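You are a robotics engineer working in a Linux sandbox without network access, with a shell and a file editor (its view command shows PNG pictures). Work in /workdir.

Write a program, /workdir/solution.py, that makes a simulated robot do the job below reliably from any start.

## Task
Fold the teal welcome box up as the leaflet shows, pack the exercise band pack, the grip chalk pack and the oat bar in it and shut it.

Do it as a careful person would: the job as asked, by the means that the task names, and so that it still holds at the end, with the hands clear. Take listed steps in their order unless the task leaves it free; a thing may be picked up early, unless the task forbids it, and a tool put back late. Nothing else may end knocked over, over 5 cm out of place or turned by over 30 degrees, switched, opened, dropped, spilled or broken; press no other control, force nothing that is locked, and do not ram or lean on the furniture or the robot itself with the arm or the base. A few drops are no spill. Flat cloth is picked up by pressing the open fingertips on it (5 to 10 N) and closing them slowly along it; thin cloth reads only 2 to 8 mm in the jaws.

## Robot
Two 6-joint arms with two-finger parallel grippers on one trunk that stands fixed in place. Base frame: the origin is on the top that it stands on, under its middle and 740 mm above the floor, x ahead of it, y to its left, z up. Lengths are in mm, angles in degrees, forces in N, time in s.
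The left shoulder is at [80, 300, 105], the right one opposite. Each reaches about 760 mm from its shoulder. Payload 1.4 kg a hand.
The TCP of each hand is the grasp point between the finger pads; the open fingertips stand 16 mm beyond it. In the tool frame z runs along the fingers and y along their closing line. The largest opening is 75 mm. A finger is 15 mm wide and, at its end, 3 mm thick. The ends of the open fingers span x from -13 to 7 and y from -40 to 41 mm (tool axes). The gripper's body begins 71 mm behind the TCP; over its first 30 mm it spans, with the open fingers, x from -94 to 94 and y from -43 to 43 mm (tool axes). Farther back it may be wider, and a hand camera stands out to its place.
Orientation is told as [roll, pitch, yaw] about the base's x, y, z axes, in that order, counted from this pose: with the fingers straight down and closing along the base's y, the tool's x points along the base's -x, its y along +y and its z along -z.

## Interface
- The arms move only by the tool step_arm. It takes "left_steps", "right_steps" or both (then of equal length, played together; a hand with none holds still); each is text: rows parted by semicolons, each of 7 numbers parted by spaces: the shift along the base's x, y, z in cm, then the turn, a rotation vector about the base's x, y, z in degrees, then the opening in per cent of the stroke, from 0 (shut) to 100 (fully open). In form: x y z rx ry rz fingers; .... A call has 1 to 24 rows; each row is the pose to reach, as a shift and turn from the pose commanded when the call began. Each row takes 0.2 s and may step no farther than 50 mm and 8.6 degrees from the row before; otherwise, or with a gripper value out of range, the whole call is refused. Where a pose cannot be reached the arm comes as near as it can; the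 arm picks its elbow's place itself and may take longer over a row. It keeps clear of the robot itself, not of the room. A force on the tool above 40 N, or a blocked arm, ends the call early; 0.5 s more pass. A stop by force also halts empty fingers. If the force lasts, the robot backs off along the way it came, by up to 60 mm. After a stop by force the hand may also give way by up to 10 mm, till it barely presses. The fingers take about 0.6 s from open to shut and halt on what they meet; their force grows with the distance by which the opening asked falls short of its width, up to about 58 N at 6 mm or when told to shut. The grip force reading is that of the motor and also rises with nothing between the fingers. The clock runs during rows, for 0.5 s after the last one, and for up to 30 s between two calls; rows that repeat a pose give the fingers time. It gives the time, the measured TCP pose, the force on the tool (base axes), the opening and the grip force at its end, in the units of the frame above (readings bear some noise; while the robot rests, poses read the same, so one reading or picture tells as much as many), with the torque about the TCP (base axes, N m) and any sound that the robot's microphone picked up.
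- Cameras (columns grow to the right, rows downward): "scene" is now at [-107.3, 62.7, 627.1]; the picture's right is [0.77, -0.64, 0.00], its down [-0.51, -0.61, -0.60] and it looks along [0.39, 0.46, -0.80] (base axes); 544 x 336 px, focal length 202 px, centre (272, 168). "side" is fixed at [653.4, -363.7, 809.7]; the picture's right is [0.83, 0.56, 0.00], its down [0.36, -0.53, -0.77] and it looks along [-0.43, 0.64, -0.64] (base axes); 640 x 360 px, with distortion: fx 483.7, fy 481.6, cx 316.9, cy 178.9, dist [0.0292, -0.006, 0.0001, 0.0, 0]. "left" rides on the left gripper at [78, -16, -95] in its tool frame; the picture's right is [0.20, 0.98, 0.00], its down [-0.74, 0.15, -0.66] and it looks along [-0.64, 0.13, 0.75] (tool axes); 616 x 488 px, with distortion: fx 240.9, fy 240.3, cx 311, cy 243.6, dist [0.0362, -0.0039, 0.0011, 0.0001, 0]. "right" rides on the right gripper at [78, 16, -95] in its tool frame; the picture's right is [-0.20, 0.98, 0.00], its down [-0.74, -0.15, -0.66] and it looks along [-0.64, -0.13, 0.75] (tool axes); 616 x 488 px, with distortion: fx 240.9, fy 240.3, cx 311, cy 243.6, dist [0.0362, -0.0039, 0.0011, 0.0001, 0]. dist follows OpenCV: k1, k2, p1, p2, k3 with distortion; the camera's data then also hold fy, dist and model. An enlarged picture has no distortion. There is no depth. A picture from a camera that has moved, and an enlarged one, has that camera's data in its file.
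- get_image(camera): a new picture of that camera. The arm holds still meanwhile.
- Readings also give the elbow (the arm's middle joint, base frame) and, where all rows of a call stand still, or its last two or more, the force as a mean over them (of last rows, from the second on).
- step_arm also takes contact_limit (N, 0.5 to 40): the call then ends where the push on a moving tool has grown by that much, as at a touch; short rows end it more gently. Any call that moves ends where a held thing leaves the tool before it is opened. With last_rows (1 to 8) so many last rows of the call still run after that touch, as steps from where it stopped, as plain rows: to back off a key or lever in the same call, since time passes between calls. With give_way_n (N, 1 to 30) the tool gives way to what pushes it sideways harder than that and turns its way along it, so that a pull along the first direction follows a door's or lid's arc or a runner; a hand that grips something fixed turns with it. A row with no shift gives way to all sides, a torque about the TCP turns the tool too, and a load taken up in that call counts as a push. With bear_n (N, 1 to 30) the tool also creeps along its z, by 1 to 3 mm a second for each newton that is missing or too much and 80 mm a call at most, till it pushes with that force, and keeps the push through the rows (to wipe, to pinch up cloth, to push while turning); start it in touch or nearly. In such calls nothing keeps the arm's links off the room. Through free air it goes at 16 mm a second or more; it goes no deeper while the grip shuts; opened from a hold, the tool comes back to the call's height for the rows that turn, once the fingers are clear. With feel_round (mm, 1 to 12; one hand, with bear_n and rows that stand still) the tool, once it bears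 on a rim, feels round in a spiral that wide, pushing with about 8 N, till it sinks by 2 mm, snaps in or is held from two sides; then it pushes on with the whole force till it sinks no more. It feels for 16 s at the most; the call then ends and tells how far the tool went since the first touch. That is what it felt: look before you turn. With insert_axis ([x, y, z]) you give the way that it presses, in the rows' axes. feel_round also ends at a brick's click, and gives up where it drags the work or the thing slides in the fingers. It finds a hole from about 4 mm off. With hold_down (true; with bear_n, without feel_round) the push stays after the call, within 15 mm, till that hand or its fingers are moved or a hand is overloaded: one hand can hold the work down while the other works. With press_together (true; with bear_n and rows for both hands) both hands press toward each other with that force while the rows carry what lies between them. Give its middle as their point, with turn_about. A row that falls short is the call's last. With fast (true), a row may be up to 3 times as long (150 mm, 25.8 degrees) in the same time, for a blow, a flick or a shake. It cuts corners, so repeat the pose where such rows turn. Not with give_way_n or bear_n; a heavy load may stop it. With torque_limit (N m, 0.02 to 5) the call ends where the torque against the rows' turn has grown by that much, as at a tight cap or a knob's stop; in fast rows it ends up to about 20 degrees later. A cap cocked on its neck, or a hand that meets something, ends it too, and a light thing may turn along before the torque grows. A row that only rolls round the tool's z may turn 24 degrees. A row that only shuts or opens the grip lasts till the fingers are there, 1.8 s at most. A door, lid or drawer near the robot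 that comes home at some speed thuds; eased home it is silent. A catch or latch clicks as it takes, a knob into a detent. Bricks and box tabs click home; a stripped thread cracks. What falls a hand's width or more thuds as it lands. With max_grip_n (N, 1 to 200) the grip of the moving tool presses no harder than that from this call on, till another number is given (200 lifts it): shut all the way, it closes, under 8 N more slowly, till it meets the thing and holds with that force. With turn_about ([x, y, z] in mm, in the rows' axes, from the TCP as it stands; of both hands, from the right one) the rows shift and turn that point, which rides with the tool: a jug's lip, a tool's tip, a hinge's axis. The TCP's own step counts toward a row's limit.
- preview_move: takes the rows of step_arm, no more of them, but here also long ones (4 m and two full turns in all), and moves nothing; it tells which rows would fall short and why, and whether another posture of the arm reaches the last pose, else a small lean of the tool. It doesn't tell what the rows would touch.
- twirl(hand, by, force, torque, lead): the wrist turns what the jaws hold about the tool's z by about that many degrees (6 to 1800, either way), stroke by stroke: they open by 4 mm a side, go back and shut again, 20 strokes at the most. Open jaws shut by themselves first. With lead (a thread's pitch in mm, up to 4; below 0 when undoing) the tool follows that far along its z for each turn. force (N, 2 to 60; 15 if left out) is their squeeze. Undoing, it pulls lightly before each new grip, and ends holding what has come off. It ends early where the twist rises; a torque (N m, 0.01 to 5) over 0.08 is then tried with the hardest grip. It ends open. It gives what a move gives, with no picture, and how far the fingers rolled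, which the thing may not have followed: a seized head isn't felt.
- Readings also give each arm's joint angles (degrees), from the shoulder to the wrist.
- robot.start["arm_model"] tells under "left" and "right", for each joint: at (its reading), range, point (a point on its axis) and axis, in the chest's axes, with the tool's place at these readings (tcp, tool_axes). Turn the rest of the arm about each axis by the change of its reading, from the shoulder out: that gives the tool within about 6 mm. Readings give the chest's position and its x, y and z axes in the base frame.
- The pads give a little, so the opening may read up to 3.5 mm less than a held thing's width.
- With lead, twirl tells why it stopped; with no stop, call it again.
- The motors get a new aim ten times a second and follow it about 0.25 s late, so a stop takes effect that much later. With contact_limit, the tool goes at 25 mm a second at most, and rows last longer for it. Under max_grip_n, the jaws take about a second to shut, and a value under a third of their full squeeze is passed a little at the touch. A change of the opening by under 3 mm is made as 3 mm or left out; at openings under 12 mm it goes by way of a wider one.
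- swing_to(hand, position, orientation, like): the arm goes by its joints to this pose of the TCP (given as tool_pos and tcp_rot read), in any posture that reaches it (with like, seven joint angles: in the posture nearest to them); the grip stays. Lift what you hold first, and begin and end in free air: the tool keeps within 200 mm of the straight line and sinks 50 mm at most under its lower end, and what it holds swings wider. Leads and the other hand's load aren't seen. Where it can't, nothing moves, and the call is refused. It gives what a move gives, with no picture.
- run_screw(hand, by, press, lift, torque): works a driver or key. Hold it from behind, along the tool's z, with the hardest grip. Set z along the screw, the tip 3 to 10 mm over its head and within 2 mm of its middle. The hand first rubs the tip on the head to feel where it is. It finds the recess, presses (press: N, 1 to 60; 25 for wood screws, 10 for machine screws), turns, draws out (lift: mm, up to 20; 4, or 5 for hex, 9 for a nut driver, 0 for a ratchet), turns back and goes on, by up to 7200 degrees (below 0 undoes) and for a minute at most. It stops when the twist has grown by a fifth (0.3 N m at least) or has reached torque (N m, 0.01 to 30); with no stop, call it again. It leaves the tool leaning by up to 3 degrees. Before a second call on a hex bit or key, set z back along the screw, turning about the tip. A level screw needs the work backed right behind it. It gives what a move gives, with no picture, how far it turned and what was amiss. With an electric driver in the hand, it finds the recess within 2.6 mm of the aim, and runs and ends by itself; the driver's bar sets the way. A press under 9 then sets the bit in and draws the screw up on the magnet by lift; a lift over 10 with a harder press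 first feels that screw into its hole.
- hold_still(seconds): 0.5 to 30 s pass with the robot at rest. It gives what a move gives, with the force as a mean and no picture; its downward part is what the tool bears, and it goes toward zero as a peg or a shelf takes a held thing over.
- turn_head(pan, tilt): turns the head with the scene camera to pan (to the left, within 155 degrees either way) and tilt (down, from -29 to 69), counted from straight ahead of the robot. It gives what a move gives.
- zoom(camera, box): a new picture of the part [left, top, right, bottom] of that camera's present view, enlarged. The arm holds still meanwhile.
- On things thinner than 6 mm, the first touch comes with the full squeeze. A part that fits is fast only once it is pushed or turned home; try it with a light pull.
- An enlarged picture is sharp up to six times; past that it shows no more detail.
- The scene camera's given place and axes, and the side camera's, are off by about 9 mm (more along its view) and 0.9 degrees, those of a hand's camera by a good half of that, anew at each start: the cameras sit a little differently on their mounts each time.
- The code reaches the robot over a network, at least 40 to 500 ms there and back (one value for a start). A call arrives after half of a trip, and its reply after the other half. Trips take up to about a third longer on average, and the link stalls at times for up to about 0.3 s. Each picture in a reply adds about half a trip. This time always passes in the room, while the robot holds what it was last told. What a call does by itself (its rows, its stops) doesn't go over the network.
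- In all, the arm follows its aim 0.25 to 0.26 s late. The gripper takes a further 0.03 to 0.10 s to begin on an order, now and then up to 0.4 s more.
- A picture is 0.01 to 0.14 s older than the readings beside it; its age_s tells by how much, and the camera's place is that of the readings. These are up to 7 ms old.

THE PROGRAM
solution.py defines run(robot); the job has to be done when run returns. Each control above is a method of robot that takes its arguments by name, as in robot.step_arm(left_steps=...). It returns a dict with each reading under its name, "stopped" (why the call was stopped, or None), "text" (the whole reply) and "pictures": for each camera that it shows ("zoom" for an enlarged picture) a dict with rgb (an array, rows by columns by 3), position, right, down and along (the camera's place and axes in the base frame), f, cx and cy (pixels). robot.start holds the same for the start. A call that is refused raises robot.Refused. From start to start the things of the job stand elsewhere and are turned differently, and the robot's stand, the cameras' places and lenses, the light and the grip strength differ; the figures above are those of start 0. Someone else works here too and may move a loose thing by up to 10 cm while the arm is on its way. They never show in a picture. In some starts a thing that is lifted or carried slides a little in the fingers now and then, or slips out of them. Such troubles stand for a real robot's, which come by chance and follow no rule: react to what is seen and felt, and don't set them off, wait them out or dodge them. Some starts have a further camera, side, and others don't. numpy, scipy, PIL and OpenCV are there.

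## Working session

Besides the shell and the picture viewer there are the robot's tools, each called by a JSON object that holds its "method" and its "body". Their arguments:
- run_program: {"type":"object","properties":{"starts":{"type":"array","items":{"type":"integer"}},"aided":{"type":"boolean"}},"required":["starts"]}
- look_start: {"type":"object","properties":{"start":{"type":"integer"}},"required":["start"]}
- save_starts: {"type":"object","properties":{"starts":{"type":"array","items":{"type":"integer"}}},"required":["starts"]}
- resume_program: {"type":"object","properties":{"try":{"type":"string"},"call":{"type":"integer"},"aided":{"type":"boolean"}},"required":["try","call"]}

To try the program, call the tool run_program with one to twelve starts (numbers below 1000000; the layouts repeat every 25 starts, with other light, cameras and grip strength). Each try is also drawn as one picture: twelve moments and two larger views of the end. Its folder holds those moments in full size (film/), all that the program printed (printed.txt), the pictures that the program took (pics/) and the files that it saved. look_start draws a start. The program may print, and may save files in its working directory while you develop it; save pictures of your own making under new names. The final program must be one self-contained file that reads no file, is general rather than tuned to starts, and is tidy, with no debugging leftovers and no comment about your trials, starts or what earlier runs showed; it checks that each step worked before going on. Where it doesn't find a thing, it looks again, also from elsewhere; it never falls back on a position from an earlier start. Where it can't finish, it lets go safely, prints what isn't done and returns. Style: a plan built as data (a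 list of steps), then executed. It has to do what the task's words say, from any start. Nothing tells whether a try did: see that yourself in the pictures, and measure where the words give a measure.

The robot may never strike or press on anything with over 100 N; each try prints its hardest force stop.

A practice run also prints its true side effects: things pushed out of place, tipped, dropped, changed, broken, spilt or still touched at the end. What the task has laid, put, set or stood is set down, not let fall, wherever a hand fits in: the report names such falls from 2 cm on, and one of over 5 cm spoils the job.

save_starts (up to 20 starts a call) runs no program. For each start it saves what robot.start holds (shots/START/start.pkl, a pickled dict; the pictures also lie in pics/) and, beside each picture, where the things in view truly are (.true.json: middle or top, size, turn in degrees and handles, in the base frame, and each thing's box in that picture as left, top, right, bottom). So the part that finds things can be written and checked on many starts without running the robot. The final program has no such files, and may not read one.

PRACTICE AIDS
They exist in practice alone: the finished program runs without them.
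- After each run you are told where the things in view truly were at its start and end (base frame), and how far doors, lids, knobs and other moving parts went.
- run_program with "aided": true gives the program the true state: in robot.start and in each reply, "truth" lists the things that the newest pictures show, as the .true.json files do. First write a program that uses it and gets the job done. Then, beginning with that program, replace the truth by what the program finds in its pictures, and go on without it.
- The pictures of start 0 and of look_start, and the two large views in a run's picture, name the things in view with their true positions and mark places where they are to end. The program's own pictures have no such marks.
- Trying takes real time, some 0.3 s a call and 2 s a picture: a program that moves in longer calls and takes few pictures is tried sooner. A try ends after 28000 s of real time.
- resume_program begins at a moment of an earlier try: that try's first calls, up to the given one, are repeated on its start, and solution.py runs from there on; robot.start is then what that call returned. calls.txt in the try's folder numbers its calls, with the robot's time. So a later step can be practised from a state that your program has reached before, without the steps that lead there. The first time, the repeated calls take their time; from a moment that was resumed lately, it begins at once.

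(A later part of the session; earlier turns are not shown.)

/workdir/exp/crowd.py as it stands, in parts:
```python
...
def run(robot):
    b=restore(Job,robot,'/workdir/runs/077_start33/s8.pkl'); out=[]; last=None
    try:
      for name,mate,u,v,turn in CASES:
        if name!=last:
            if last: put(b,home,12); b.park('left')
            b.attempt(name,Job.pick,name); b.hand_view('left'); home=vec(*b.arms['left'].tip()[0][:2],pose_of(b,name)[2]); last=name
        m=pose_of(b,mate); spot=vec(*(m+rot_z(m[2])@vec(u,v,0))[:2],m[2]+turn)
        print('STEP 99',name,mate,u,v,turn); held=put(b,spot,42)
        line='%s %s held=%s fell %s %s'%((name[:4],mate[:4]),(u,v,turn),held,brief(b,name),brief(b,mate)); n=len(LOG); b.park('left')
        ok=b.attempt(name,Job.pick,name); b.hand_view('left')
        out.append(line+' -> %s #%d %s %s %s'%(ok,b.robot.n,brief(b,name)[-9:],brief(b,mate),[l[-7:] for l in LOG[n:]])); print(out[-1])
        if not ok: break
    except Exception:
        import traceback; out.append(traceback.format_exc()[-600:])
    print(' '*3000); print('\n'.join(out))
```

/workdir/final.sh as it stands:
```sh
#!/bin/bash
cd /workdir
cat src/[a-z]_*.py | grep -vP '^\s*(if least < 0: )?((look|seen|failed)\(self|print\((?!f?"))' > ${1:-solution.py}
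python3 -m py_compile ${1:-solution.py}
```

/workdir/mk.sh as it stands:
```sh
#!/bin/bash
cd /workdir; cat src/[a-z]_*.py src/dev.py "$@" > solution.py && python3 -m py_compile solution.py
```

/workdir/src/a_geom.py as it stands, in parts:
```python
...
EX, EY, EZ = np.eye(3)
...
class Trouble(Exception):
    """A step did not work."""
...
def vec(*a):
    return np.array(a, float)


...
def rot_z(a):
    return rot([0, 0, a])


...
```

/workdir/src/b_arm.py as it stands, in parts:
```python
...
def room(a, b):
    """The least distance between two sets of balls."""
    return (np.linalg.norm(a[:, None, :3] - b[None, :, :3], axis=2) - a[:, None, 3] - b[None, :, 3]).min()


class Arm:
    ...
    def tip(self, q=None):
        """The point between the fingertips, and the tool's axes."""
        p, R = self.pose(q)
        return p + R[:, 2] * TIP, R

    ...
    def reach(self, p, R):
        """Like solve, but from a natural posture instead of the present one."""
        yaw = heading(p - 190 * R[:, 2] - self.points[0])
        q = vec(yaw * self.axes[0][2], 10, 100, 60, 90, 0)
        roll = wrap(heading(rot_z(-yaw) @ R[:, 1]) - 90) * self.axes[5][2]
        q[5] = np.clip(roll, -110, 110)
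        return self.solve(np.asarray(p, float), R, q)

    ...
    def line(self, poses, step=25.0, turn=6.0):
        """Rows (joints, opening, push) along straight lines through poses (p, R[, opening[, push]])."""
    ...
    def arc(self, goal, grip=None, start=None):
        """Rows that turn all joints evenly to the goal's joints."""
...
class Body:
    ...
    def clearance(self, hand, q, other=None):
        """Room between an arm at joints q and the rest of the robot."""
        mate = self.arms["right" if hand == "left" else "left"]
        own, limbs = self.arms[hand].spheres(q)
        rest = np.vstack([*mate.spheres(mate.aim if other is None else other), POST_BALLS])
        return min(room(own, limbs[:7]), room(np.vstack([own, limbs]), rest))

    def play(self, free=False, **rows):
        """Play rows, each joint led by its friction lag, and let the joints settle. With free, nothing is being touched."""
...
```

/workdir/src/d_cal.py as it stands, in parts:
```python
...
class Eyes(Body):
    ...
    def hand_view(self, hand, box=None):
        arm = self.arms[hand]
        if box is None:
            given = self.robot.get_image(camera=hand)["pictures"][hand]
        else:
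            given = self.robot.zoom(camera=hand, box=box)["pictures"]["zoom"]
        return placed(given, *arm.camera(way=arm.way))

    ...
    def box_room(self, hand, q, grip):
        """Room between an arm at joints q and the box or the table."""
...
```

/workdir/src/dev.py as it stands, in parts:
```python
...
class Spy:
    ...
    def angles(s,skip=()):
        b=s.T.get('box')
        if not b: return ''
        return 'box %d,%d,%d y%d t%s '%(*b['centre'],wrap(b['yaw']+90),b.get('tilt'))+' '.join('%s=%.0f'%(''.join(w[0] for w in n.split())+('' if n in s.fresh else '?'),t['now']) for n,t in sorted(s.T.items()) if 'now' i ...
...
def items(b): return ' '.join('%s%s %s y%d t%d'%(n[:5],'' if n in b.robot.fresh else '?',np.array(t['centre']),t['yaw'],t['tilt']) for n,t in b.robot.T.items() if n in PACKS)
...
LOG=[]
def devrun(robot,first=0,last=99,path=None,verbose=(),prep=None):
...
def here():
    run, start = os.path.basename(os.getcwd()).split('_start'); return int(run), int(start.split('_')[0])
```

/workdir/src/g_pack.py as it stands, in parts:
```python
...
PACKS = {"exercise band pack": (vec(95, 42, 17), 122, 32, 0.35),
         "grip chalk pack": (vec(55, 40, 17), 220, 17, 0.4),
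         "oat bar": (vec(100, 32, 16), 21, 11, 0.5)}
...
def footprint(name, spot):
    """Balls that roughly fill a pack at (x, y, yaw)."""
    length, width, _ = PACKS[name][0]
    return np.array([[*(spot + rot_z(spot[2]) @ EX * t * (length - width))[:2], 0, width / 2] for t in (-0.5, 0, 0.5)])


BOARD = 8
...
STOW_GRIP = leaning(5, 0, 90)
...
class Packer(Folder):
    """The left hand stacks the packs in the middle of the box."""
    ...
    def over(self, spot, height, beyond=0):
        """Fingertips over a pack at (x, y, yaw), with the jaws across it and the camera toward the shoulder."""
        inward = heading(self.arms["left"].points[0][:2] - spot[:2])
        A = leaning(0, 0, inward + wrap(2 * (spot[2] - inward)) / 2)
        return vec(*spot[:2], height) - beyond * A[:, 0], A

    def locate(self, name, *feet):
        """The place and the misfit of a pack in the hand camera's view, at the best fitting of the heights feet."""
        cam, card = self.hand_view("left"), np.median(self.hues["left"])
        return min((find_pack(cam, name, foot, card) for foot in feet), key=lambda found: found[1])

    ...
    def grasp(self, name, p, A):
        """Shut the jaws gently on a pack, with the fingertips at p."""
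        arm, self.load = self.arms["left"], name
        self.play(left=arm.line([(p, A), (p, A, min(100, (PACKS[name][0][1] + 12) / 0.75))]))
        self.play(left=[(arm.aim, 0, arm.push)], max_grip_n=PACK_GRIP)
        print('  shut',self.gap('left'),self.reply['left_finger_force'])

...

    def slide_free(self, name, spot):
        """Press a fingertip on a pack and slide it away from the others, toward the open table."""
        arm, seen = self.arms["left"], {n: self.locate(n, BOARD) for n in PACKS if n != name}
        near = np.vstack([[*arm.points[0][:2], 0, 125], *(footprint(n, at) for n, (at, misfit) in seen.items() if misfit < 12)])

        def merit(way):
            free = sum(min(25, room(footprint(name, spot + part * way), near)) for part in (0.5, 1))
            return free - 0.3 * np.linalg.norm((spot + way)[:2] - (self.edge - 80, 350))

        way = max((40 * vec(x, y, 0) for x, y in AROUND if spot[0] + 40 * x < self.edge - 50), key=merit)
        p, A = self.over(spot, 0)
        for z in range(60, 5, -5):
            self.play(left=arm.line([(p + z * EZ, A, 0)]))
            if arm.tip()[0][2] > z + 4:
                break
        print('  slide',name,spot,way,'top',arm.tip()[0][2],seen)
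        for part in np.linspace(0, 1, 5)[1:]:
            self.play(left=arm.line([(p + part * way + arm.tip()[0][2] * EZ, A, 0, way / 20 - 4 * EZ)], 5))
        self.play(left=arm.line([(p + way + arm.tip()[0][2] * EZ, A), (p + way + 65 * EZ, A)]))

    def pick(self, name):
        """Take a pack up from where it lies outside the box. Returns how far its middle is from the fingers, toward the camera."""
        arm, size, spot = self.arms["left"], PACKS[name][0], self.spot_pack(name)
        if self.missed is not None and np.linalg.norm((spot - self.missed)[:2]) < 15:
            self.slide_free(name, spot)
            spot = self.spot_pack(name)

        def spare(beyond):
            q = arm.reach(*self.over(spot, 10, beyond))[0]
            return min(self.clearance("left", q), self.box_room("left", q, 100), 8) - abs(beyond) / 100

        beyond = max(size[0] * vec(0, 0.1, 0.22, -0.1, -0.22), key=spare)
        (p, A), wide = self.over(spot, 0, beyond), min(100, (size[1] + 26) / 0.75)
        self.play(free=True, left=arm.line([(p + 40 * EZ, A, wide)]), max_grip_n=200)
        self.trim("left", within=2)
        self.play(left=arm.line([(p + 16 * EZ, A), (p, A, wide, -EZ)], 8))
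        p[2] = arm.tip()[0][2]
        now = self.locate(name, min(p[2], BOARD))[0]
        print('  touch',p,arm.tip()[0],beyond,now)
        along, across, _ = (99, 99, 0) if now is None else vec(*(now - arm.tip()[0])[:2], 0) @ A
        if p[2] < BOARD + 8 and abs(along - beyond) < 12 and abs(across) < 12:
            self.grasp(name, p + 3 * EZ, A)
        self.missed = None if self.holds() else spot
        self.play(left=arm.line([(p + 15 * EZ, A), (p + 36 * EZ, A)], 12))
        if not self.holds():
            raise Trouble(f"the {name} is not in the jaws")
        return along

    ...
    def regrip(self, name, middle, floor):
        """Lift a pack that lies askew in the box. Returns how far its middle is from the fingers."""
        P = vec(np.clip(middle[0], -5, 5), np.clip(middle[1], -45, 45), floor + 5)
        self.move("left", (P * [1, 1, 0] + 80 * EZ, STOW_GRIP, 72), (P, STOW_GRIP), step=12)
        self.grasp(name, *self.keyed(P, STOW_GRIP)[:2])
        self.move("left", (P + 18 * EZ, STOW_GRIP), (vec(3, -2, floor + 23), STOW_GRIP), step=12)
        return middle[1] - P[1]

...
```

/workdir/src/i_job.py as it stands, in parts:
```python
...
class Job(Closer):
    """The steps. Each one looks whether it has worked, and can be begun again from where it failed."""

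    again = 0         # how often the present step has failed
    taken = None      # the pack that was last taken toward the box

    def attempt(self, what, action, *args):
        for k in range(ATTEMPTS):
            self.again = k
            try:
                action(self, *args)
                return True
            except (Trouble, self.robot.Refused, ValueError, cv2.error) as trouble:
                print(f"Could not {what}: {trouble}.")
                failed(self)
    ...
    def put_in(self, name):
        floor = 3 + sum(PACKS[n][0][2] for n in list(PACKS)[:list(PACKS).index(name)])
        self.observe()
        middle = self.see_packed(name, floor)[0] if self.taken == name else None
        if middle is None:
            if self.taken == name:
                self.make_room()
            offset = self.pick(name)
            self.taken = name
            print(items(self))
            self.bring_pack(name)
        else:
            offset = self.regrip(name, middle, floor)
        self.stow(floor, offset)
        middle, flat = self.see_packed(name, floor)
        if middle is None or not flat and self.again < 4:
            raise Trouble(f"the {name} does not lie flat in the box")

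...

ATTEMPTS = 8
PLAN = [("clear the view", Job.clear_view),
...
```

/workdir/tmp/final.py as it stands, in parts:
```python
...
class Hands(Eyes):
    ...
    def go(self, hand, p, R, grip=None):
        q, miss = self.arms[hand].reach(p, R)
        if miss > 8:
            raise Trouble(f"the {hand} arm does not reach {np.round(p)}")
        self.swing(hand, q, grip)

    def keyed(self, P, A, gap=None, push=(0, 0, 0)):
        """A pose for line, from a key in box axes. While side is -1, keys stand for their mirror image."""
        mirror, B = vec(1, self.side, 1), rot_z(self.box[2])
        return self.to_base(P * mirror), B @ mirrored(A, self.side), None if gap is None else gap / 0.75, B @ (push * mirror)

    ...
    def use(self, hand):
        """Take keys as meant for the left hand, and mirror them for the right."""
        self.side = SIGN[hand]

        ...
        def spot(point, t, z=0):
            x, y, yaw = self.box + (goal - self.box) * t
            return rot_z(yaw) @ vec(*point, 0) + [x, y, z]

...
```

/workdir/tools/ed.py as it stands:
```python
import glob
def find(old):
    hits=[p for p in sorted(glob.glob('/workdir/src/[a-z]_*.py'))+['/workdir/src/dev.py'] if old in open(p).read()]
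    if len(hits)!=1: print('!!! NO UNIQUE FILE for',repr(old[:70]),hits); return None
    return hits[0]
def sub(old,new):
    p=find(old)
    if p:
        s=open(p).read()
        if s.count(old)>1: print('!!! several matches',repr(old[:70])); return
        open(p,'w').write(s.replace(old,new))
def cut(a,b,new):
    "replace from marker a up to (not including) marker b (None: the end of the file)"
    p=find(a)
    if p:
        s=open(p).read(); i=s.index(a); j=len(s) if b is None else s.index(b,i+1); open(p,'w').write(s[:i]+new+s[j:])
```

{"method": "resume_program", "body": {"try": "077_start33", "call": 382, "aided": true}}

```text
start 33: the program ran to its end; ended at 1854 s after 531 calls; force stops 0; side effects: none; picture: runs/082_start33/film.png
truly, at the start (base frame, mm): teal welcome box middle [196.0, 227.0, 2.0], turned 74.0 degrees; exercise band pack middle [52.0, 501.0, 17.0], turned 110.0 degrees; teal welcome box inside top [192.0, 228.0, 3.0], turned 74.0 degrees; grip chalk pack middle [138.0, 526.0, 17.0], turned 106.0 degrees; oat bar middle [220.0, 549.0, 16.0], turned 103.0 degrees; teal welcome box right front ear middle [305.0, 308.0, 2.0], turned to -0.0 degrees (shut 90.0, open 0.0); teal welcome box front wall middle [275.0, 203.0, 2.0], turned to 0.0 degrees (shut 90.0, open 0.0); teal welcome box right outer wall middle [229.0, 339.0, 2.0], turned to -0.0 degrees (shut 90.0, open 0.0); teal welcome box right wall top middle [238.0, 370.0, 2.0], turned to 0.0 degrees (shut 90.0, open 0.0); teal welcome box right inner wall middle [247.0, 401.0, 2.0], turned to 0.0 degrees (shut 90.0, open 0.0); teal welcome box left front ear middle [243.0, 99.0, 2.0], turned to -0.0 degrees (shut 90.0, open 0.0); teal welcome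 box right back ear middle [148.0, 354.0, 2.0], turned to 0.0 degrees (shut 90.0, open 0.0); teal welcome box back wall middle [116.0, 250.0, 2.0], turned to -0.0 degrees (shut 90.0, open 0.0); teal welcome box left outer wall middle [162.0, 114.0, 2.0], turned to -0.0 degrees (shut 90.0, open 0.0); teal welcome box left wall top middle [153.0, 83.0, 2.0], turned to 0.0 degrees (shut 90.0, open 0.0); teal welcome box right lid wing middle [65.0, 368.0, 2.0], turned to 0.0 degrees (shut 90.0, open 0.0)
truly, at the end (base frame, mm): teal welcome box middle [251.0, 2.0, 2.0], turned -90.0 degrees; exercise band pack middle [52.0, 501.0, 17.0], turned 110.0 degrees; teal welcome box inside top [255.0, 2.0, 3.0], turned -90.0 degrees; grip chalk pack middle [232.0, 476.0, 17.0], turned 14.0 degrees; oat bar middle [221.0, 560.0, 16.0], turned 102.0 degrees; welcome box board middle [143.0, 528.0, 4.0], turned 106.0 degrees; teal welcome box left lid wing middle [305.0, 101.0, 113.0], turned to 0.2 degrees (shut 90.0, open 0.0); teal welcome box left wall top middle [251.0, 88.0, 60.0], turned to 88.1 degrees (shut 90.0, open 0.0); teal welcome box left outer wall middle [251.0, 91.0, 31.0], turned to 89.5 degrees (shut 90.0, open 0.0); teal welcome box right lid wing middle [307.0, -95.0, 113.0], turned to -0.1 degrees (shut 90.0, open 0.0); teal welcome box right wall top middle [252.0, -83.0, 60.0], turned to 88.6 degrees (shut 90.0, open 0.0); teal welcome box left front ear middle [220.0, 87.0, 29.0], turned to 89.5 degrees (shut 90.0, open 0.0); teal welcome box right outer wall middle [252.0, -86.0, 31.0], turned to 89.5 degrees (shut 90.0, open 0.0); teal welcome box left back ear middle [281.0, 88.0, 29.0], turned to 89.5 degrees (shut 90.0, open 0.0); teal welcome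 box left inner wall middle [251.0, 84.0, 31.0], turned to 91.1 degrees (shut 90.0, open 0.0); teal welcome box right front ear middle [222.0, -83.0, 29.0], turned to 89.5 degrees (shut 90.0, open 0.0)
truly, parts that move: teal welcome box right front ear turns from 90 (shut) to 0 (open) degrees: -0 at the start, -8.6 to 156.9 on the way, 89.5 at the end; teal welcome box front wall turns from 90 (shut) to 0 (open) degrees: 0 at the start, 0 to 140.6 on the way, 90.2 at the end; teal welcome box right outer wall turns from 90 (shut) to 0 (open) degrees: -0 at the start, -0 to 90.5 on the way, 89.5 at the end; teal welcome box right wall top turns from 90 (shut) to 0 (open) degrees: 0 at the start, 0 to 98.2 on the way, 88.6 at the end; teal welcome box right inner wall turns from 90 (shut) to 0 (open) degrees: 0 at the start, 0 to 107.3 on the way, 90.7 at the end; teal welcome box left front ear turns from 90 (shut) to 0 (open) degrees: -0 at the start, -8.6 to 157.1 on the way, 89.5 at the end; teal welcome box right back ear turns from 90 (shut) to 0 (open) degrees: 0 at the start, 0 to 159 on the way, 89.6 at the end; teal welcome box back wall turns from 90 (shut) to 0 (open) degrees: -0 at the start, -0.1 to 133.7 on the way, 89.4 at the end
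                                                                                                                                                                                                                                                                                                                                                                                                                                                                                                                                                                                                                                                                                                                                                                                                                                                                                                                                                                                                                                                                                                                                                                                                                                                                                                                                                                                                                                                                                                                                                                                                                          
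('grip', 'oat ') (-70, 0, 70) held=True fell grip[236. 477.  17.] y0 t0 oat [220. 549.  16.] y103 t0 -> True #460 .] y7 t19 oat [219. 552.  16.] y103 t0 ['he jaws', 'he jaws']
('grip', 'oat ') (0, 38, 0) held=True fell grip[182. 540.  17.] y104 t0 oat [219. 552.  16.] y103 t0 -> True #511 ] y103 t0 oat [220. 552.  16.] y103 t0 ['he jaws']
('grip', 'oat ') (0, 24, 0) held=True fell grip[195. 541.  27.] y103 t36 oat [220. 552.  16.] y103 t0 -> True #656 ] y104 t0 oat [226. 552.  16.] y103 t0 ['he jaws', 'he jaws', 'he jaws', 'he jaws']
('grip', 'oat ') (0, 0, 0) held=True fell grip[229. 547.  33.] y104 t0 oat [226. 552.  16.] y103 t0 -> True #674 ] y104 t1 oat [226. 552.  16.] y103 t0 []
('grip', 'oat ') (0, 0, 90) held=True fell grip[222. 551.  33.] y14 t0 oat [226. 552.  16.] y103 t0 -> False #913 .] y14 t0 oat [221. 560.  16.] y102 t0 ['he jaws', 'he jaws', 'he jaws', 'he jaws', 'he jaws', 'he jaws', 'he jaws', 'he jaws']
```

```bash
cd /workdir && grep -E "^STEP|slide|touch|shut|  pack|STOP|^Could" runs/082_start33/printed.txt | sed 's/np.float64//g; s/array//g; s/grip chalk pack//g; s/exercise band pack/B/; s/\([0-9]\.[0-9]\)[0-9]*/\1/g; s/Could not : the  is not in the jaws./--/' | cut -c1-190 | head -110
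```

```text
  pack  [133.6 530.4 104.5] 0.4
  touch [133.6 530.4   6.2] [130.6 527.7   6.2] 0.0 [135.1 526.5 105.1]
  shut 39.9 6.3
STEP 99  oat bar -70 0 70
  pack  [ 234.1  479.3 -181.9] 0.6
  touch [234.1 479.3  19.4] [230.  479.2  19.4] 0.0 [ 228.3  478.9 -179.2]
--
  pack  [ 234.2  479.6 -181.6] 0.6
  slide  [ 234.2  479.6 -181.6] [  6.9 -39.4   0. ] top 22.3 {'B': (None, 99), 'oat bar': (([216.3, 551.7, 103.3]), (1.1))}
  pack  [ 231.1  468.9 -174.6] 2.0
  touch [231.1 468.9   6.5] [227.2 464.4   6.5] 0.0 [ 230.9  469.8 -174.6]
  shut 43.0 6.7
STOP call 445 stopped in row 5 (left hand): the held thing left the tool; the commanded pose is now the 
--
  pack  [ 237.3  468.6 -175. ] 2.0
  touch [237.3 468.6   5.8] [233.  466.9   5.8] 0.0 [234.3 469.1   4.8]
  shut 43.0 6.4
STEP 99  oat bar 0 38 0
  pack  [177.6 542.8 102.2] 0.5
  touch [177.6 542.8  19.5] [175.9 540.1  19.5] 0.0 [180.  538.7 102.4]
--
  pack  [178.  542.9 102.7] 0.4
  slide  [178.  542.9 102.7] [-25.7 -30.6   0. ] top 22.5 {'B': (([ 50. , 503.9, 109.1]), (0.9)), 'oat bar': (([216.6, 553. , 102.6]), (0.7))}
  pack  [161.9 523.  102.2] 0.5
  touch [161.9 523.    5.9] [159.  520.3   5.9] 0.0 [163.7 519.6 102.7]
  shut 39.9 5.7
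STEP 99  oat bar 0 24 0
  pack  [192.  543.8 101.9] 2.4
  touch [192.  543.8  19.4] [189.4 542.5  19.4] 0.0 [190.8 546.2  97.1]
--
  pack  [189.7 546.1 101.9] 2.2
  slide  [189.7 546.1 101.9] [-25.7 -30.6   0. ] top 32.0 {'B': (([ 50.4, 503.5, 108.9]), (0.9)), 'oat bar': (([218.3, 551.9, 282.2]), (0.6))}
  pack  [188.4 541.4 101.9] 2.2
  touch [188.4 541.4  19.3] [187.7 538.3  19.3] 0.0 [188.6 542.5  98.1]
--
  pack  [188.  542.2 102.4] 2.0
  slide  [188.  542.2 102.4] [-25.7 -30.6   0. ] top 31.5 {'B': (([ 49.9, 504.4, 289.1]), (0.9)), 'oat bar': (([219.2, 552.9, 102.4]), (0.7))}
  pack  [187.7 540.2 102.3] 1.9
  touch [187.7 540.2  19.1] [186.7 537.4  19.1] 0.0 [186.8 540.4 103.2]
--
  pack  [185.7 542.7 102.4] 1.8
  slide  [185.7 542.7 102.4] [-25.7 -30.6   0. ] top 30.6 {'B': (([ 50.3, 504.1, 108.8]), (0.9)), 'oat bar': (([221.1, 552.4, 102.4]), (0.7))}
  pack  [187.1 537.7 102.1] 1.8
  touch [187.1 537.7  19.7] [183.4 536.6  19.7] 0.0 [186.6 537.8 103.7]
--
  pack  [185.6 540.1 102.4] 1.4
  slide  [185.6 540.1 102.4] [-25.7 -30.6   0. ] top 22.4 {'B': (([ 50.4, 504.4, 289. ]), (0.9)), 'oat bar': (([222.5, 553.2, 282.7]), (0.6))}
  pack  [170.8 517.4 102.7] 0.5
  touch [170.8 517.4   6.3] [168.5 515.6   6.3] 0.0 [172.1 514.7 102.9]
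  shut 39.9 6.1
STEP 99  oat bar 0 0 0
  pack  [222.4 553.  102.8] 0.5
  touch [222.4 553.    5.5] [218.7 550.9   5.5] 0.0 [219.5 560.  102.8]
  shut 39.9 5.9
STEP 99  oat bar 0 0 90
  pack  [ 222.4  554.2 -166.3] 0.7
  touch [222.4 554.2  20. ] [220.6 552.6  20. ] 0.0 [ 225.8  557.1 -167.2]
--
  pack  [ 222.1  554.  -166.7] 0.6
  slide  [ 222.1  554.  -166.7] [  6.9 -39.4   0. ] top 37.6 {'B': (None, 99), 'oat bar': (([214. , 588.4,   2.4]), (14.9))}
  pack  [ 227.6  516.4 -166.5] 0.5
  touch [227.6 516.4  19.4] [223.2 516.3  19.4] 0.0 [ 230.6  518.7 -167.4]
--
  pack  [ 227.1  517.7 -166.6] 0.5
  slide  [ 227.1  517.7 -166.6] [  6.9 -39.4   0. ] top 38.0 {'B': (None, 99), 'oat bar': (([218.1, 597.1, 274.8]), (4.5))}
  pack  [ 228.9  483.  -165.1] 2.0
  touch [228.9 483.   19.4] [225.6 482.   19.4] 0.0 [ 229.5  482.9 -164.3]
--
  pack  [ 229.6  481.7 -165.2] 2.0
  slide  [ 229.6  481.7 -165.2] [  6.9 -39.4   0. ] top 30.2 {'B': (None, 99), 'oat bar': (([220.8, 554. , 283.8]), (1.2))}
  pack  [ 230.1  485.2 -167.5] 0.6
  touch [230.1 485.2  19.3] [225.4 484.7  19.3] 0.0 [ 224.3  482.8 -167.4]
--
  pack  [ 230.   484.9 -167.2] 0.6
  slide  [ 230.   484.9 -167.2] [  6.9 -39.4   0. ] top 22.3 {'B': (None, 99), 'oat bar': (([220.3, 555.5, 283.8]), (1.3))}
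  pack  [ 231.1  478.3 -166.6] 0.6
  touch [231.1 478.3  19.4] [228.9 476.7  19.4] 0.0 [ 225.1  476.9 -167.6]
--
  pack  [ 231.4  478.5 -166.9] 0.5
  slide  [ 231.4  478.5 -166.9] [  6.9 -39.4   0. ] top 22.3 {'B': (None, 99), 'oat bar': (([219.8, 555.6, 103.3]), (0.9))}
  pack  [ 231.2  478.4 -167.1] 0.7
  touch [231.2 478.4  19.5] [225.9 478.1  19.5] 0.0 [ 225.4  476.6 -167.4]
--
  pack  [ 230.7  478.3 -166.9] 0.8
  slide  [ 230.7  478.3 -166.9] [  6.9 -39.4   0. ] top 22.4 {'B': (None, 99), 'oat bar': (([219.1, 556.8, 102.9]), (0.8))}
  pack  [ 230.4  477.8 -166.9] 0.6
  touch [230.4 477.8  19.5] [227.6 475.6  19.5] 0.0 [ 224.7  476.3 -167.4]
--
  pack  [ 229.9  477.9 -167. ] 0.7
  slide  [ 229.9  477.9 -167. ] [  6.9 -39.4   0. ] top 22.0 {'B': (None, 99), 'oat bar': (([217.5, 557.9, 102.9]), (1.0))}
  pack  [ 230.   477.1 -166.7] 0.7
  touch [230.  477.1  19.2] [225.7 476.5  19.2] 0.0 [ 224.5  475.9 -167.2]
--
```

```bash
cd /workdir && cat > tmp/e.py <<'E'
from ed import *
cut('    def slide_free(','    def pick(self, name):','''    def push_free(self, name, spot):
        """Push a pack along or across, to where the fingers have room on both sides of it."""
        arm, size, seen = self.arms["left"], PACKS[name][0], {n: self.locate(n, BOARD) for n in PACKS if n != name}
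        others = [footprint(n, at) for n, (at, misfit) in seen.items() if misfit < 12]
        beside, pushes = rot_z(spot[2]) @ EY * (size[1] / 2 + 6), []
        for k, far in product(range(4), (30, 50, 70)):
            way = rot_z(spot[2] + 90 * k) @ EX
            p, A = self.over(spot - way * (size[k % 2] / 2 + 14) + EZ * 90 * (k + 1), BOARD + 3)
            q, end = arm.reach(p, A)[0], spot + far * way
            needed = np.vstack([footprint(name, end), [*p[:2], 0, 4], *([*(end + s * beside)[:2], 0, 14] for s in (-1, 1))])
            free = min(6, self.clearance("left", q), self.box_room("left", q, 0), self.edge - 45 - end[0],
                       np.linalg.norm((end - arm.points[0])[:2]) - 155, *(room(needed, balls) for balls in others))
            pushes.append((free - (far + np.linalg.norm(end[:2] - (self.edge - 80, 350)) / 2) / 20, p, A, way, far))
        _, p, A, way, far = max(pushes, key=lambda push: push[0])
        print('  slide',name,spot,way*far,[round(x[0]) for x in pushes],seen)
        self.go("left", p + 55 * EZ, A, 0)
        self.play(left=arm.line([(p, A), (p + (far + 12) * way, A), (p + far * way + 55 * EZ, A)], 8))

''')
sub('self.slide_free(','self.push_free(')
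sub('''        if p[2] < BOARD + 8 and abs(along - beyond) < 12 and abs(across) < 12:
            self.grasp(name, p + 3 * EZ, A)
''','''        if abs(along - beyond) < 12 and abs(across) < 12:
            self.grasp(name, p + (3 if p[2] < BOARD + 8 else 7) * EZ, A)
''')
E
./py tmp/e.py && sed -i 's/^CASES=\[.*/CASES=[(C,O,-68,0,70),(C,O,0,38,0),(C,O,0,24,0),(C,O,0,0,90),(C,O,25,32,45),(C,O,-20,-24,0),/' exp/crowd.py && python3 - <<'E'
s=open('/workdir/exp/crowd.py').read()
s=s.replace("        if not ok: break\n","        if not ok: break\n")
open('/workdir/exp/crowd.py','w').write(s)
E
./mk.sh exp/crowd.py
```

```text
(no output)
```

{"method": "resume_program", "body": {"try": "077_start33", "call": 382, "aided": true}}

```text
start 33: the program ran to its end; ended at 1857 s after 447 calls; force stops 0; side effects: wb band is still touched; picture: runs/083_start33/film.png
truly, at the start (base frame, mm): teal welcome box middle [196.0, 227.0, 2.0], turned 74.0 degrees; exercise band pack middle [52.0, 501.0, 17.0], turned 110.0 degrees; teal welcome box inside top [192.0, 228.0, 3.0], turned 74.0 degrees; grip chalk pack middle [138.0, 526.0, 17.0], turned 106.0 degrees; oat bar middle [220.0, 549.0, 16.0], turned 103.0 degrees; teal welcome box right front ear middle [305.0, 308.0, 2.0], turned to -0.0 degrees (shut 90.0, open 0.0); teal welcome box front wall middle [275.0, 203.0, 2.0], turned to 0.0 degrees (shut 90.0, open 0.0); teal welcome box right outer wall middle [229.0, 339.0, 2.0], turned to -0.0 degrees (shut 90.0, open 0.0); teal welcome box right wall top middle [238.0, 370.0, 2.0], turned to 0.0 degrees (shut 90.0, open 0.0); teal welcome box right inner wall middle [247.0, 401.0, 2.0], turned to 0.0 degrees (shut 90.0, open 0.0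); teal welcome box left front ear middle [243.0, 99.0, 2.0], turned to -0.0 degrees (shut 90.0, open 0.0); teal welcome box right back ear middle [148.0, 354.0, 2.0], turned to 0.0 degrees (shut 90.0, open 0.0); teal welcome box back wall middle [116.0, 250.0, 2.0], turned to -0.0 degrees (shut 90.0, open 0.0); teal welcome box left outer wall middle [162.0, 114.0, 2.0], turned to -0.0 degrees (shut 90.0, open 0.0); teal welcome box left wall top middle [153.0, 83.0, 2.0], turned to 0.0 degrees (shut 90.0, open 0.0); teal welcome box right lid wing middle [65.0, 368.0, 2.0], turned to 0.0 degrees (shut 90.0, open 0.0)
truly, at the end (base frame, mm): teal welcome box middle [251.0, 2.0, 2.0], turned -90.0 degrees; exercise band pack middle [227.0, 527.0, 58.0], turned 140.0 degrees; teal welcome box inside top [255.0, 2.0, 3.0], turned -90.0 degrees; grip chalk pack middle [156.0, 496.0, 17.0], turned 120.0 degrees; oat bar middle [234.0, 556.0, 16.0], turned 105.0 degrees; welcome box board middle [144.0, 528.0, 4.0], turned 106.0 degrees; teal welcome box right lid wing middle [307.0, -95.0, 113.0], turned to -0.1 degrees (shut 90.0, open 0.0); teal welcome box right wall top middle [252.0, -83.0, 60.0], turned to 88.6 degrees (shut 90.0, open 0.0); teal welcome box right outer wall middle [252.0, -86.0, 31.0], turned to 89.5 degrees (shut 90.0, open 0.0); teal welcome box right inner wall middle [252.0, -79.0, 31.0], turned to 90.7 degrees (shut 90.0, open 0.0); teal welcome box front wall middle [197.0, 2.0, 30.0], turned to 90.2 degrees (shut 90.0, open 0.0); teal welcome box lid middle [306.0, 3.0, 112.0], turned to 0.7 degrees (shut 90.0, open 0.0); teal welcome box back wall middle [306.0, 3.0, 31.0], turned to 89.4 degrees (shut 90.0, open 0.0); teal welcome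 box tuck flap middle [305.0, 3.0, 190.0], turned to 0.9 degrees (shut 90.0, open 0.0); teal welcome box left inner wall middle [251.0, 84.0, 31.0], turned to 91.1 degrees (shut 90.0, open 0.0); teal welcome box left wall top middle [251.0, 88.0, 60.0], turned to 88.1 degrees (shut 90.0, open 0.0)
truly, parts that move: teal welcome box right front ear turns from 90 (shut) to 0 (open) degrees: -0 at the start, -0 to -0 on the way, -0 at the end; teal welcome box front wall turns from 90 (shut) to 0 (open) degrees: 0 at the start, 0 to 90.2 on the way, 90.2 at the end; teal welcome box right outer wall turns from 90 (shut) to 0 (open) degrees: -0 at the start, -0 to 89.5 on the way, 89.5 at the end; teal welcome box right wall top turns from 90 (shut) to 0 (open) degrees: 0 at the start, 0 to 88.6 on the way, 88.6 at the end; teal welcome box right inner wall turns from 90 (shut) to 0 (open) degrees: 0 at the start, 0 to 90.7 on the way, 90.7 at the end; teal welcome box left front ear turns from 90 (shut) to 0 (open) degrees: -0 at the start, -0 to -0 on the way, -0 at the end; teal welcome box right back ear turns from 90 (shut) to 0 (open) degrees: 0 at the start, 0 to 0 on the way, 0 at the end; teal welcome box back wall turns from 90 (shut) to 0 (open) degrees: -0 at the start, -0 to 89.4 on the way, 89.4 at the end
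                                                                                                                                                                                                                                                                                                                                                                                                                                                                                                                                                 
('grip', 'oat ') (-68, 0, 70) held=True fell grip[241. 479.  21.] y-6 t28 oat [220. 549.  16.] y103 t0 -> True #433  y-12 t10 oat [220. 551.  16.] y103 t0 ['he jaws']
('grip', 'oat ') (0, 38, 0) held=True fell grip[184. 536.  17.] y102 t0 oat [220. 551.  16.] y103 t0 -> True #475 ] y102 t0 oat [222. 551.  16.] y104 t0 ['he jaws']
('grip', 'oat ') (0, 24, 0) held=True fell grip[197. 539.  27.] y104 t35 oat [222. 551.  16.] y104 t0 -> True #517 ] y102 t0 oat [223. 552.  16.] y104 t0 ['he jaws']
('grip', 'oat ') (0, 0, 90) held=True fell grip[222. 552.  33.] y15 t0 oat [223. 552.  16.] y104 t0 -> True #535 .] y15 t0 oat [223. 552.  16.] y104 t0 []
('grip', 'oat ') (25, 32, 45) held=True fell grip[191. 561.  28.] y150 t21 oat [223. 552.  16.] y104 t0 -> True #556  y150 t18 oat [224. 554.  16.] y103 t0 []
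('grip', 'oat ') (-20, -24, 0) held=True fell grip[259. 541.  25.] y103 t30 oat [224. 554.  16.] y103 t0 -> True #601 ] y99 t14 oat [225. 554.  16.] y104 t0 ['he jaws']
('exer', 'grip') (0, 42, 0) held=True fell exer[ 98. 507.  25.] y107 t25 grip[136. 525.  17.] y106 t0 -> True #663 ] y106 t1 grip[137. 525.  17.] y106 t0 ['he jaws']
('exer', 'grip') (0, 24, 10) held=True fell exer[108. 511.  27.] y108 t37 grip[137. 525.  17.] y106 t0 -> True #706 ] y101 t0 grip[158. 491.  17.] y126 t0 ['he jaws']
('exer', 'grip') (0, 0, 0) held=True fell exer[163. 487.  34.] y128 t0 grip?[158. 491.  17.] y126 t0 -> True #726 ] y128 t0 grip?[158. 491.  17.] y126 t0 []
('exer', 'grip') (0, 0, 70) held=True fell exer[158. 488.  34.] y17 t0 grip[160. 492.  17.] y126 t0 -> True #756 2.] y0 t0 grip[156. 496.  17.] y121 t0 ['he jaws']
('exer', 'oat ') (0, 38, 0) held=True fell exer[195. 534.  33.] y104 t1 oat [225. 554.  16.] y104 t0 -> True #809 ] y104 t0 oat [231. 555.  16.] y105 t0 ['he jaws', 'he jaws']
('exer', 'oat ') (-20, 15, 35) held=True fell exer[228. 529.  33.] y140 t0 oat [231. 555.  16.] y105 t0 -> True #829 ] y140 t0 oat [234. 556.  16.] y105 t0 []
```

```bash
cd /workdir && cat > tmp/e.py <<'E'
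from ed import *
sub('''    taken = None      # the pack that was last taken toward the box
''','''    taken = None      # the pack that was last taken toward the box
    regrips = 0       # how often it was lifted again inside the box
''')
sub('''            self.taken = name
''','''            self.taken, self.regrips = name, 0
''')
sub('''            offset = self.regrip(name, middle, floor)
''','''            self.regrips += 1
            offset = self.regrip(name, middle, floor)
''')
sub('not flat and self.again < 4','not flat and self.regrips < 3')
sub('ATTEMPTS = 8','ATTEMPTS = 12')
E
./py tmp/e.py; sed -n '/def put_in/,/def see_flaps/p' src/i_job.py
cat > exp/slip.py <<'E'
def run(robot):
    rng=np.random.default_rng(here()[1]); todo=dict(zip(PACKS,(2,2,1))); real=Packer.bring_pack
    def bring(b,name):
        if not todo[name]: return real(b,name)
        todo[name]-=1; b.use('left'); a=b.arms['left']; q=a.reach(*b.keyed(vec(-25,230,42),STOW_GRIP)[:2])[0]; p0=a.tip()[0]
        far=rng.uniform(35,210 if name!='grip chalk pack' else 140)
        ts=[t for t in np.linspace(0,1,80) if np.linalg.norm(a.tip(a.aim+(q-a.aim)*t)[0]-p0)<far]
        b.play(left=a.arc(a.aim+(q-a.aim)*ts[-1])); b.play(left=[(a.aim,70,a.push)],max_grip_n=200); b.load=None; b.hand_view('left')
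        LOG.append('DROP %s t%d z%d'%(name[:4],b.robot.T[name]['tilt'],b.robot.T[name]['centre'][2])); print('DROP',items(b))
        raise Trouble('x')
    Packer.bring_pack=bring
    def short(b):
        LOG.append(str(__import__('sys').exc_info()[1])[-14:]); print('   ',b.robot.angles(),items(b))
    globals()['failed']=short
    devrun(robot)
E
./mk.sh exp/slip.py
```

```text
    def put_in(self, name):
        floor = 3 + sum(PACKS[n][0][2] for n in list(PACKS)[:list(PACKS).index(name)])
        self.observe()
        middle = self.see_packed(name, floor)[0] if self.taken == name else None
        if middle is None:
            if self.taken == name:
                self.make_room()
            offset = self.pick(name)
            self.taken, self.regrips = name, 0
            print(items(self))
            self.bring_pack(name)
        else:
            self.regrips += 1
            offset = self.regrip(name, middle, floor)
        self.stow(floor, offset)
        middle, flat = self.see_packed(name, floor)
        if middle is None or not flat and self.regrips < 3:
            raise Trouble(f"the {name} does not lie flat in the box")

    def see_flaps(self, *creases):
```

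{"method": "run_program", "body": {"starts": [107,101,92,102,97,99,104,110], "aided": true}}

```text
start 107: the program ran to its end; ended at 1612 s after 688 calls; force stops 0; side effects: none; picture: runs/084_start107/film.png
truly, at the start (base frame, mm): teal welcome box middle [203.0, 163.0, 2.0], turned 90.0 degrees; exercise band pack middle [30.0, 480.0, 17.0], turned 93.0 degrees; teal welcome box inside top [199.0, 163.0, 3.0], turned 90.0 degrees; grip chalk pack middle [120.0, 479.0, 17.0], turned 89.0 degrees; oat bar middle [205.0, 478.0, 16.0], turned 86.0 degrees; teal welcome box right front ear middle [285.0, 271.0, 2.0], turned to -0.0 degrees (shut 90.0, open 0.0); teal welcome box front wall middle [286.0, 163.0, 2.0], turned to 0.0 degrees (shut 90.0, open 0.0); teal welcome box right outer wall middle [203.0, 280.0, 2.0], turned to -0.0 degrees (shut 90.0, open 0.0); teal welcome box right wall top middle [203.0, 313.0, 2.0], turned to 0.0 degrees (shut 90.0, open 0.0); teal welcome box right inner wall middle [204.0, 345.0, 2.0], turned to 0.0 degrees (shut 90.0, open 0.0); teal welcome box left front ear middle [285.0, 54.0, 2.0], turned to -0.0 degrees (shut 90.0, open 0.0); teal welcome box right back ear middle [122.0, 272.0, 2.0], turned to 0.0 degrees (shut 90.0, open 0.0); teal welcome box back wall middle [120.0, 163.0, 2.0], turned to -0.0 degrees (shut 90.0, open 0.0); teal welcome box left outer wall middle [203.0, 45.0, 2.0], turned to -0.0 degrees (shut 90.0, open 0.0); welcome box board middle [125.0, 479.0, 4.0], turned 89.0 degrees; teal welcome box left inner wall middle [203.0, -19.0, 2.0], turned to 0.0 degrees (shut 90.0, open 0.0)
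truly, at the end (base frame, mm): teal welcome box middle [246.0, -5.0, 2.0], turned -90.0 degrees; exercise band pack middle [248.0, -5.0, 12.0], turned -89.0 degrees; teal welcome box inside top [250.0, -5.0, 3.0], turned -90.0 degrees; grip chalk pack middle [247.0, -6.0, 29.0], turned -90.0 degrees; oat bar middle [247.0, 1.0, 45.0], turned -90.0 degrees; welcome box board middle [125.0, 479.0, 4.0], turned 89.0 degrees; teal welcome box right wall top middle [246.0, -90.0, 60.0], turned to 89.3 degrees (shut 90.0, open 0.0); teal welcome box right outer wall middle [246.0, -93.0, 31.0], turned to 89.5 degrees (shut 90.0, open 0.0); teal welcome box right front ear middle [216.0, -90.0, 29.0], turned to 89.6 degrees (shut 90.0, open 0.0); teal welcome box right back ear middle [276.0, -90.0, 29.0], turned to 89.6 degrees (shut 90.0, open 0.0); teal welcome box right inner wall middle [246.0, -86.0, 31.0], turned to 90.0 degrees (shut 90.0, open 0.0); teal welcome box left wall top middle [246.0, 80.0, 60.0], turned to 87.5 degrees (shut 90.0, open 0.0); teal welcome box left outer wall middle [246.0, 84.0, 31.0], turned to 89.5 degrees (shut 90.0, open 0.0); teal welcome box right lid wing middle [247.0, -78.0, 36.0], turned to 101.0 degrees (shut 90.0, open 0.0); teal welcome box left front ear middle [215.0, 80.0, 29.0], turned to 89.5 degrees (shut 90.0, open 0.0); teal welcome box left back ear middle [275.0, 80.0, 29.0], turned to 89.5 degrees (shut 90.0, open 0.0)
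truly, parts that move: teal welcome box right front ear turns from 90 (shut) to 0 (open) degrees: -0 at the start, -7.5 to 156.8 on the way, 89.6 at the end; teal welcome box front wall turns from 90 (shut) to 0 (open) degrees: 0 at the start, 0 to 140.1 on the way, 89.3 at the end; teal welcome box right outer wall turns from 90 (shut) to 0 (open) degrees: -0 at the start, -0 to 90.5 on the way, 89.5 at the end; teal welcome box right wall top turns from 90 (shut) to 0 (open) degrees: 0 at the start, 0 to 98.2 on the way, 89.3 at the end; teal welcome box right inner wall turns from 90 (shut) to 0 (open) degrees: 0 at the start, 0 to 106.2 on the way, 90 at the end; teal welcome box left front ear turns from 90 (shut) to 0 (open) degrees: -0 at the start, -7.5 to 155.5 on the way, 89.5 at the end; teal welcome box right back ear turns from 90 (shut) to 0 (open) degrees: 0 at the start, 0 to 157.8 on the way, 89.6 at the end; teal welcome box back wall turns from 90 (shut) to 0 (open) degrees: -0 at the start, -0.1 to 132.2 on the way, 91.1 at the end
                                                                                                                                                                                                                                                                                                                                                                                                                                                                                                                                                                                                                                                                                                                                                                                                                                                                                                                                                                                                                                                                                                                                                                                                                                                                                                                                                                                   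                                                                                                                                                                                                                                                                                                                                                                                                                                                                                                                                                                                                                                                                                                                                                                                                                                                            
DROP exer t2 z33 | x | DROP exer t8 z13 | x | DROP grip t0 z33 | x | DROP grip t0 z9 | x | DROP oat  t19 z13 | x
box 246,-5,2 y0 t0 bw?=91 fw?=89 lbe=90 lfe=90 liw?=92 llw?=103 low=90 lwt=88 l?=91 rbe=90 rfe=90 riw=90 rlw=101 row=90 rwt=89 tf?=88 exerc [248.  -5.  12.] y-89 t0 grip  [247.  -6.  29.] y-90 t0 oat b [247.   1.  45.] y-90 t0

start 101: the program ran to its end; ended at 1878 s after 787 calls; force stops 0; side effects: none; picture: runs/084_start101/film.png
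truly, at the start (base frame, mm): teal welcome box middle [198.0, 163.0, 2.0], turned 104.0 degrees; exercise band pack middle [50.0, 468.0, 17.0], turned 94.0 degrees; teal welcome box inside top [194.0, 162.0, 3.0], turned 104.0 degrees; grip chalk pack middle [140.0, 469.0, 17.0], turned 91.0 degrees; oat bar middle [225.0, 469.0, 16.0], turned 87.0 degrees; teal welcome box right front ear middle [252.0, 288.0, 2.0], turned to -0.0 degrees (shut 90.0, open 0.0); teal welcome box front wall middle [279.0, 183.0, 2.0], turned to 0.0 degrees (shut 90.0, open 0.0); teal welcome box right outer wall middle [170.0, 277.0, 2.0], turned to -0.0 degrees (shut 90.0, open 0.0); teal welcome box left front ear middle [304.0, 77.0, 2.0], turned to -0.0 degrees (shut 90.0, open 0.0); teal welcome box right wall top middle [162.0, 308.0, 2.0], turned to 0.0 degrees (shut 90.0, open 0.0); teal welcome box right inner wall middle [155.0, 339.0, 2.0], turned to 0.0 degrees (shut 90.0, open 0.0); teal welcome box left outer wall middle [227.0, 49.0, 2.0], turned to -0.0 degrees (shut 90.0, open 0.0); welcome box board middle [145.0, 469.0, 4.0], turned 90.0 degrees; teal welcome box right back ear middle [93.0, 249.0, 2.0], turned to 0.0 degrees (shut 90.0, open 0.0); teal welcome box back wall middle [118.0, 143.0, 2.0], turned to -0.0 degrees (shut 90.0, open 0.0); teal welcome box left wall top middle [234.0, 17.0, 2.0], turned to 0.0 degrees (shut 90.0, open 0.0)
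truly, at the end (base frame, mm): teal welcome box middle [246.0, -6.0, 2.0], turned -91.0 degrees; exercise band pack middle [247.0, -7.0, 12.0], turned -91.0 degrees; teal welcome box inside top [250.0, -6.0, 3.0], turned -91.0 degrees; grip chalk pack middle [248.0, -6.0, 29.0], turned -91.0 degrees; oat bar middle [247.0, -3.0, 45.0], turned -91.0 degrees; welcome box board middle [145.0, 469.0, 4.0], turned 90.0 degrees; teal welcome box right wall top middle [245.0, -91.0, 60.0], turned to 88.1 degrees (shut 90.0, open 0.0); teal welcome box right outer wall middle [245.0, -94.0, 31.0], turned to 89.5 degrees (shut 90.0, open 0.0); teal welcome box right front ear middle [215.0, -91.0, 30.0], turned to 89.7 degrees (shut 90.0, open 0.0); teal welcome box right back ear middle [275.0, -91.0, 29.0], turned to 89.8 degrees (shut 90.0, open 0.0); teal welcome box right inner wall middle [245.0, -87.0, 31.0], turned to 91.2 degrees (shut 90.0, open 0.0); teal welcome box left wall top middle [247.0, 79.0, 60.0], turned to 87.2 degrees (shut 90.0, open 0.0); teal welcome box right lid wing middle [246.0, -79.0, 36.0], turned to 99.3 degrees (shut 90.0, open 0.0); teal welcome box left outer wall middle [247.0, 83.0, 31.0], turned to 89.5 degrees (shut 90.0, open 0.0); teal welcome box left front ear middle [217.0, 80.0, 30.0], turned to 89.5 degrees (shut 90.0, open 0.0); teal welcome box left inner wall middle [247.0, 76.0, 31.0], turned to 92.1 degrees (shut 90.0, open 0.0)
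truly, parts that move: teal welcome box right front ear turns from 90 (shut) to 0 (open) degrees: -0 at the start, -8.3 to 156.8 on the way, 89.7 at the end; teal welcome box front wall turns from 90 (shut) to 0 (open) degrees: 0 at the start, 0 to 140.4 on the way, 89.2 at the end; teal welcome box right outer wall turns from 90 (shut) to 0 (open) degrees: -0 at the start, -0 to 90.5 on the way, 89.5 at the end; teal welcome box left front ear turns from 90 (shut) to 0 (open) degrees: -0 at the start, -8.3 to 155.7 on the way, 89.5 at the end; teal welcome box right wall top turns from 90 (shut) to 0 (open) degrees: 0 at the start, 0 to 98.2 on the way, 88.1 at the end; teal welcome box right inner wall turns from 90 (shut) to 0 (open) degrees: 0 at the start, 0 to 108.4 on the way, 91.2 at the end; teal welcome box left outer wall turns from 90 (shut) to 0 (open) degrees: -0 at the start, -0.6 to 90.5 on the way, 89.5 at the end; teal welcome box right back ear turns from 90 (shut) to 0 (open) degrees: 0 at the start, 0 to 159.3 on the way, 89.8 at the end
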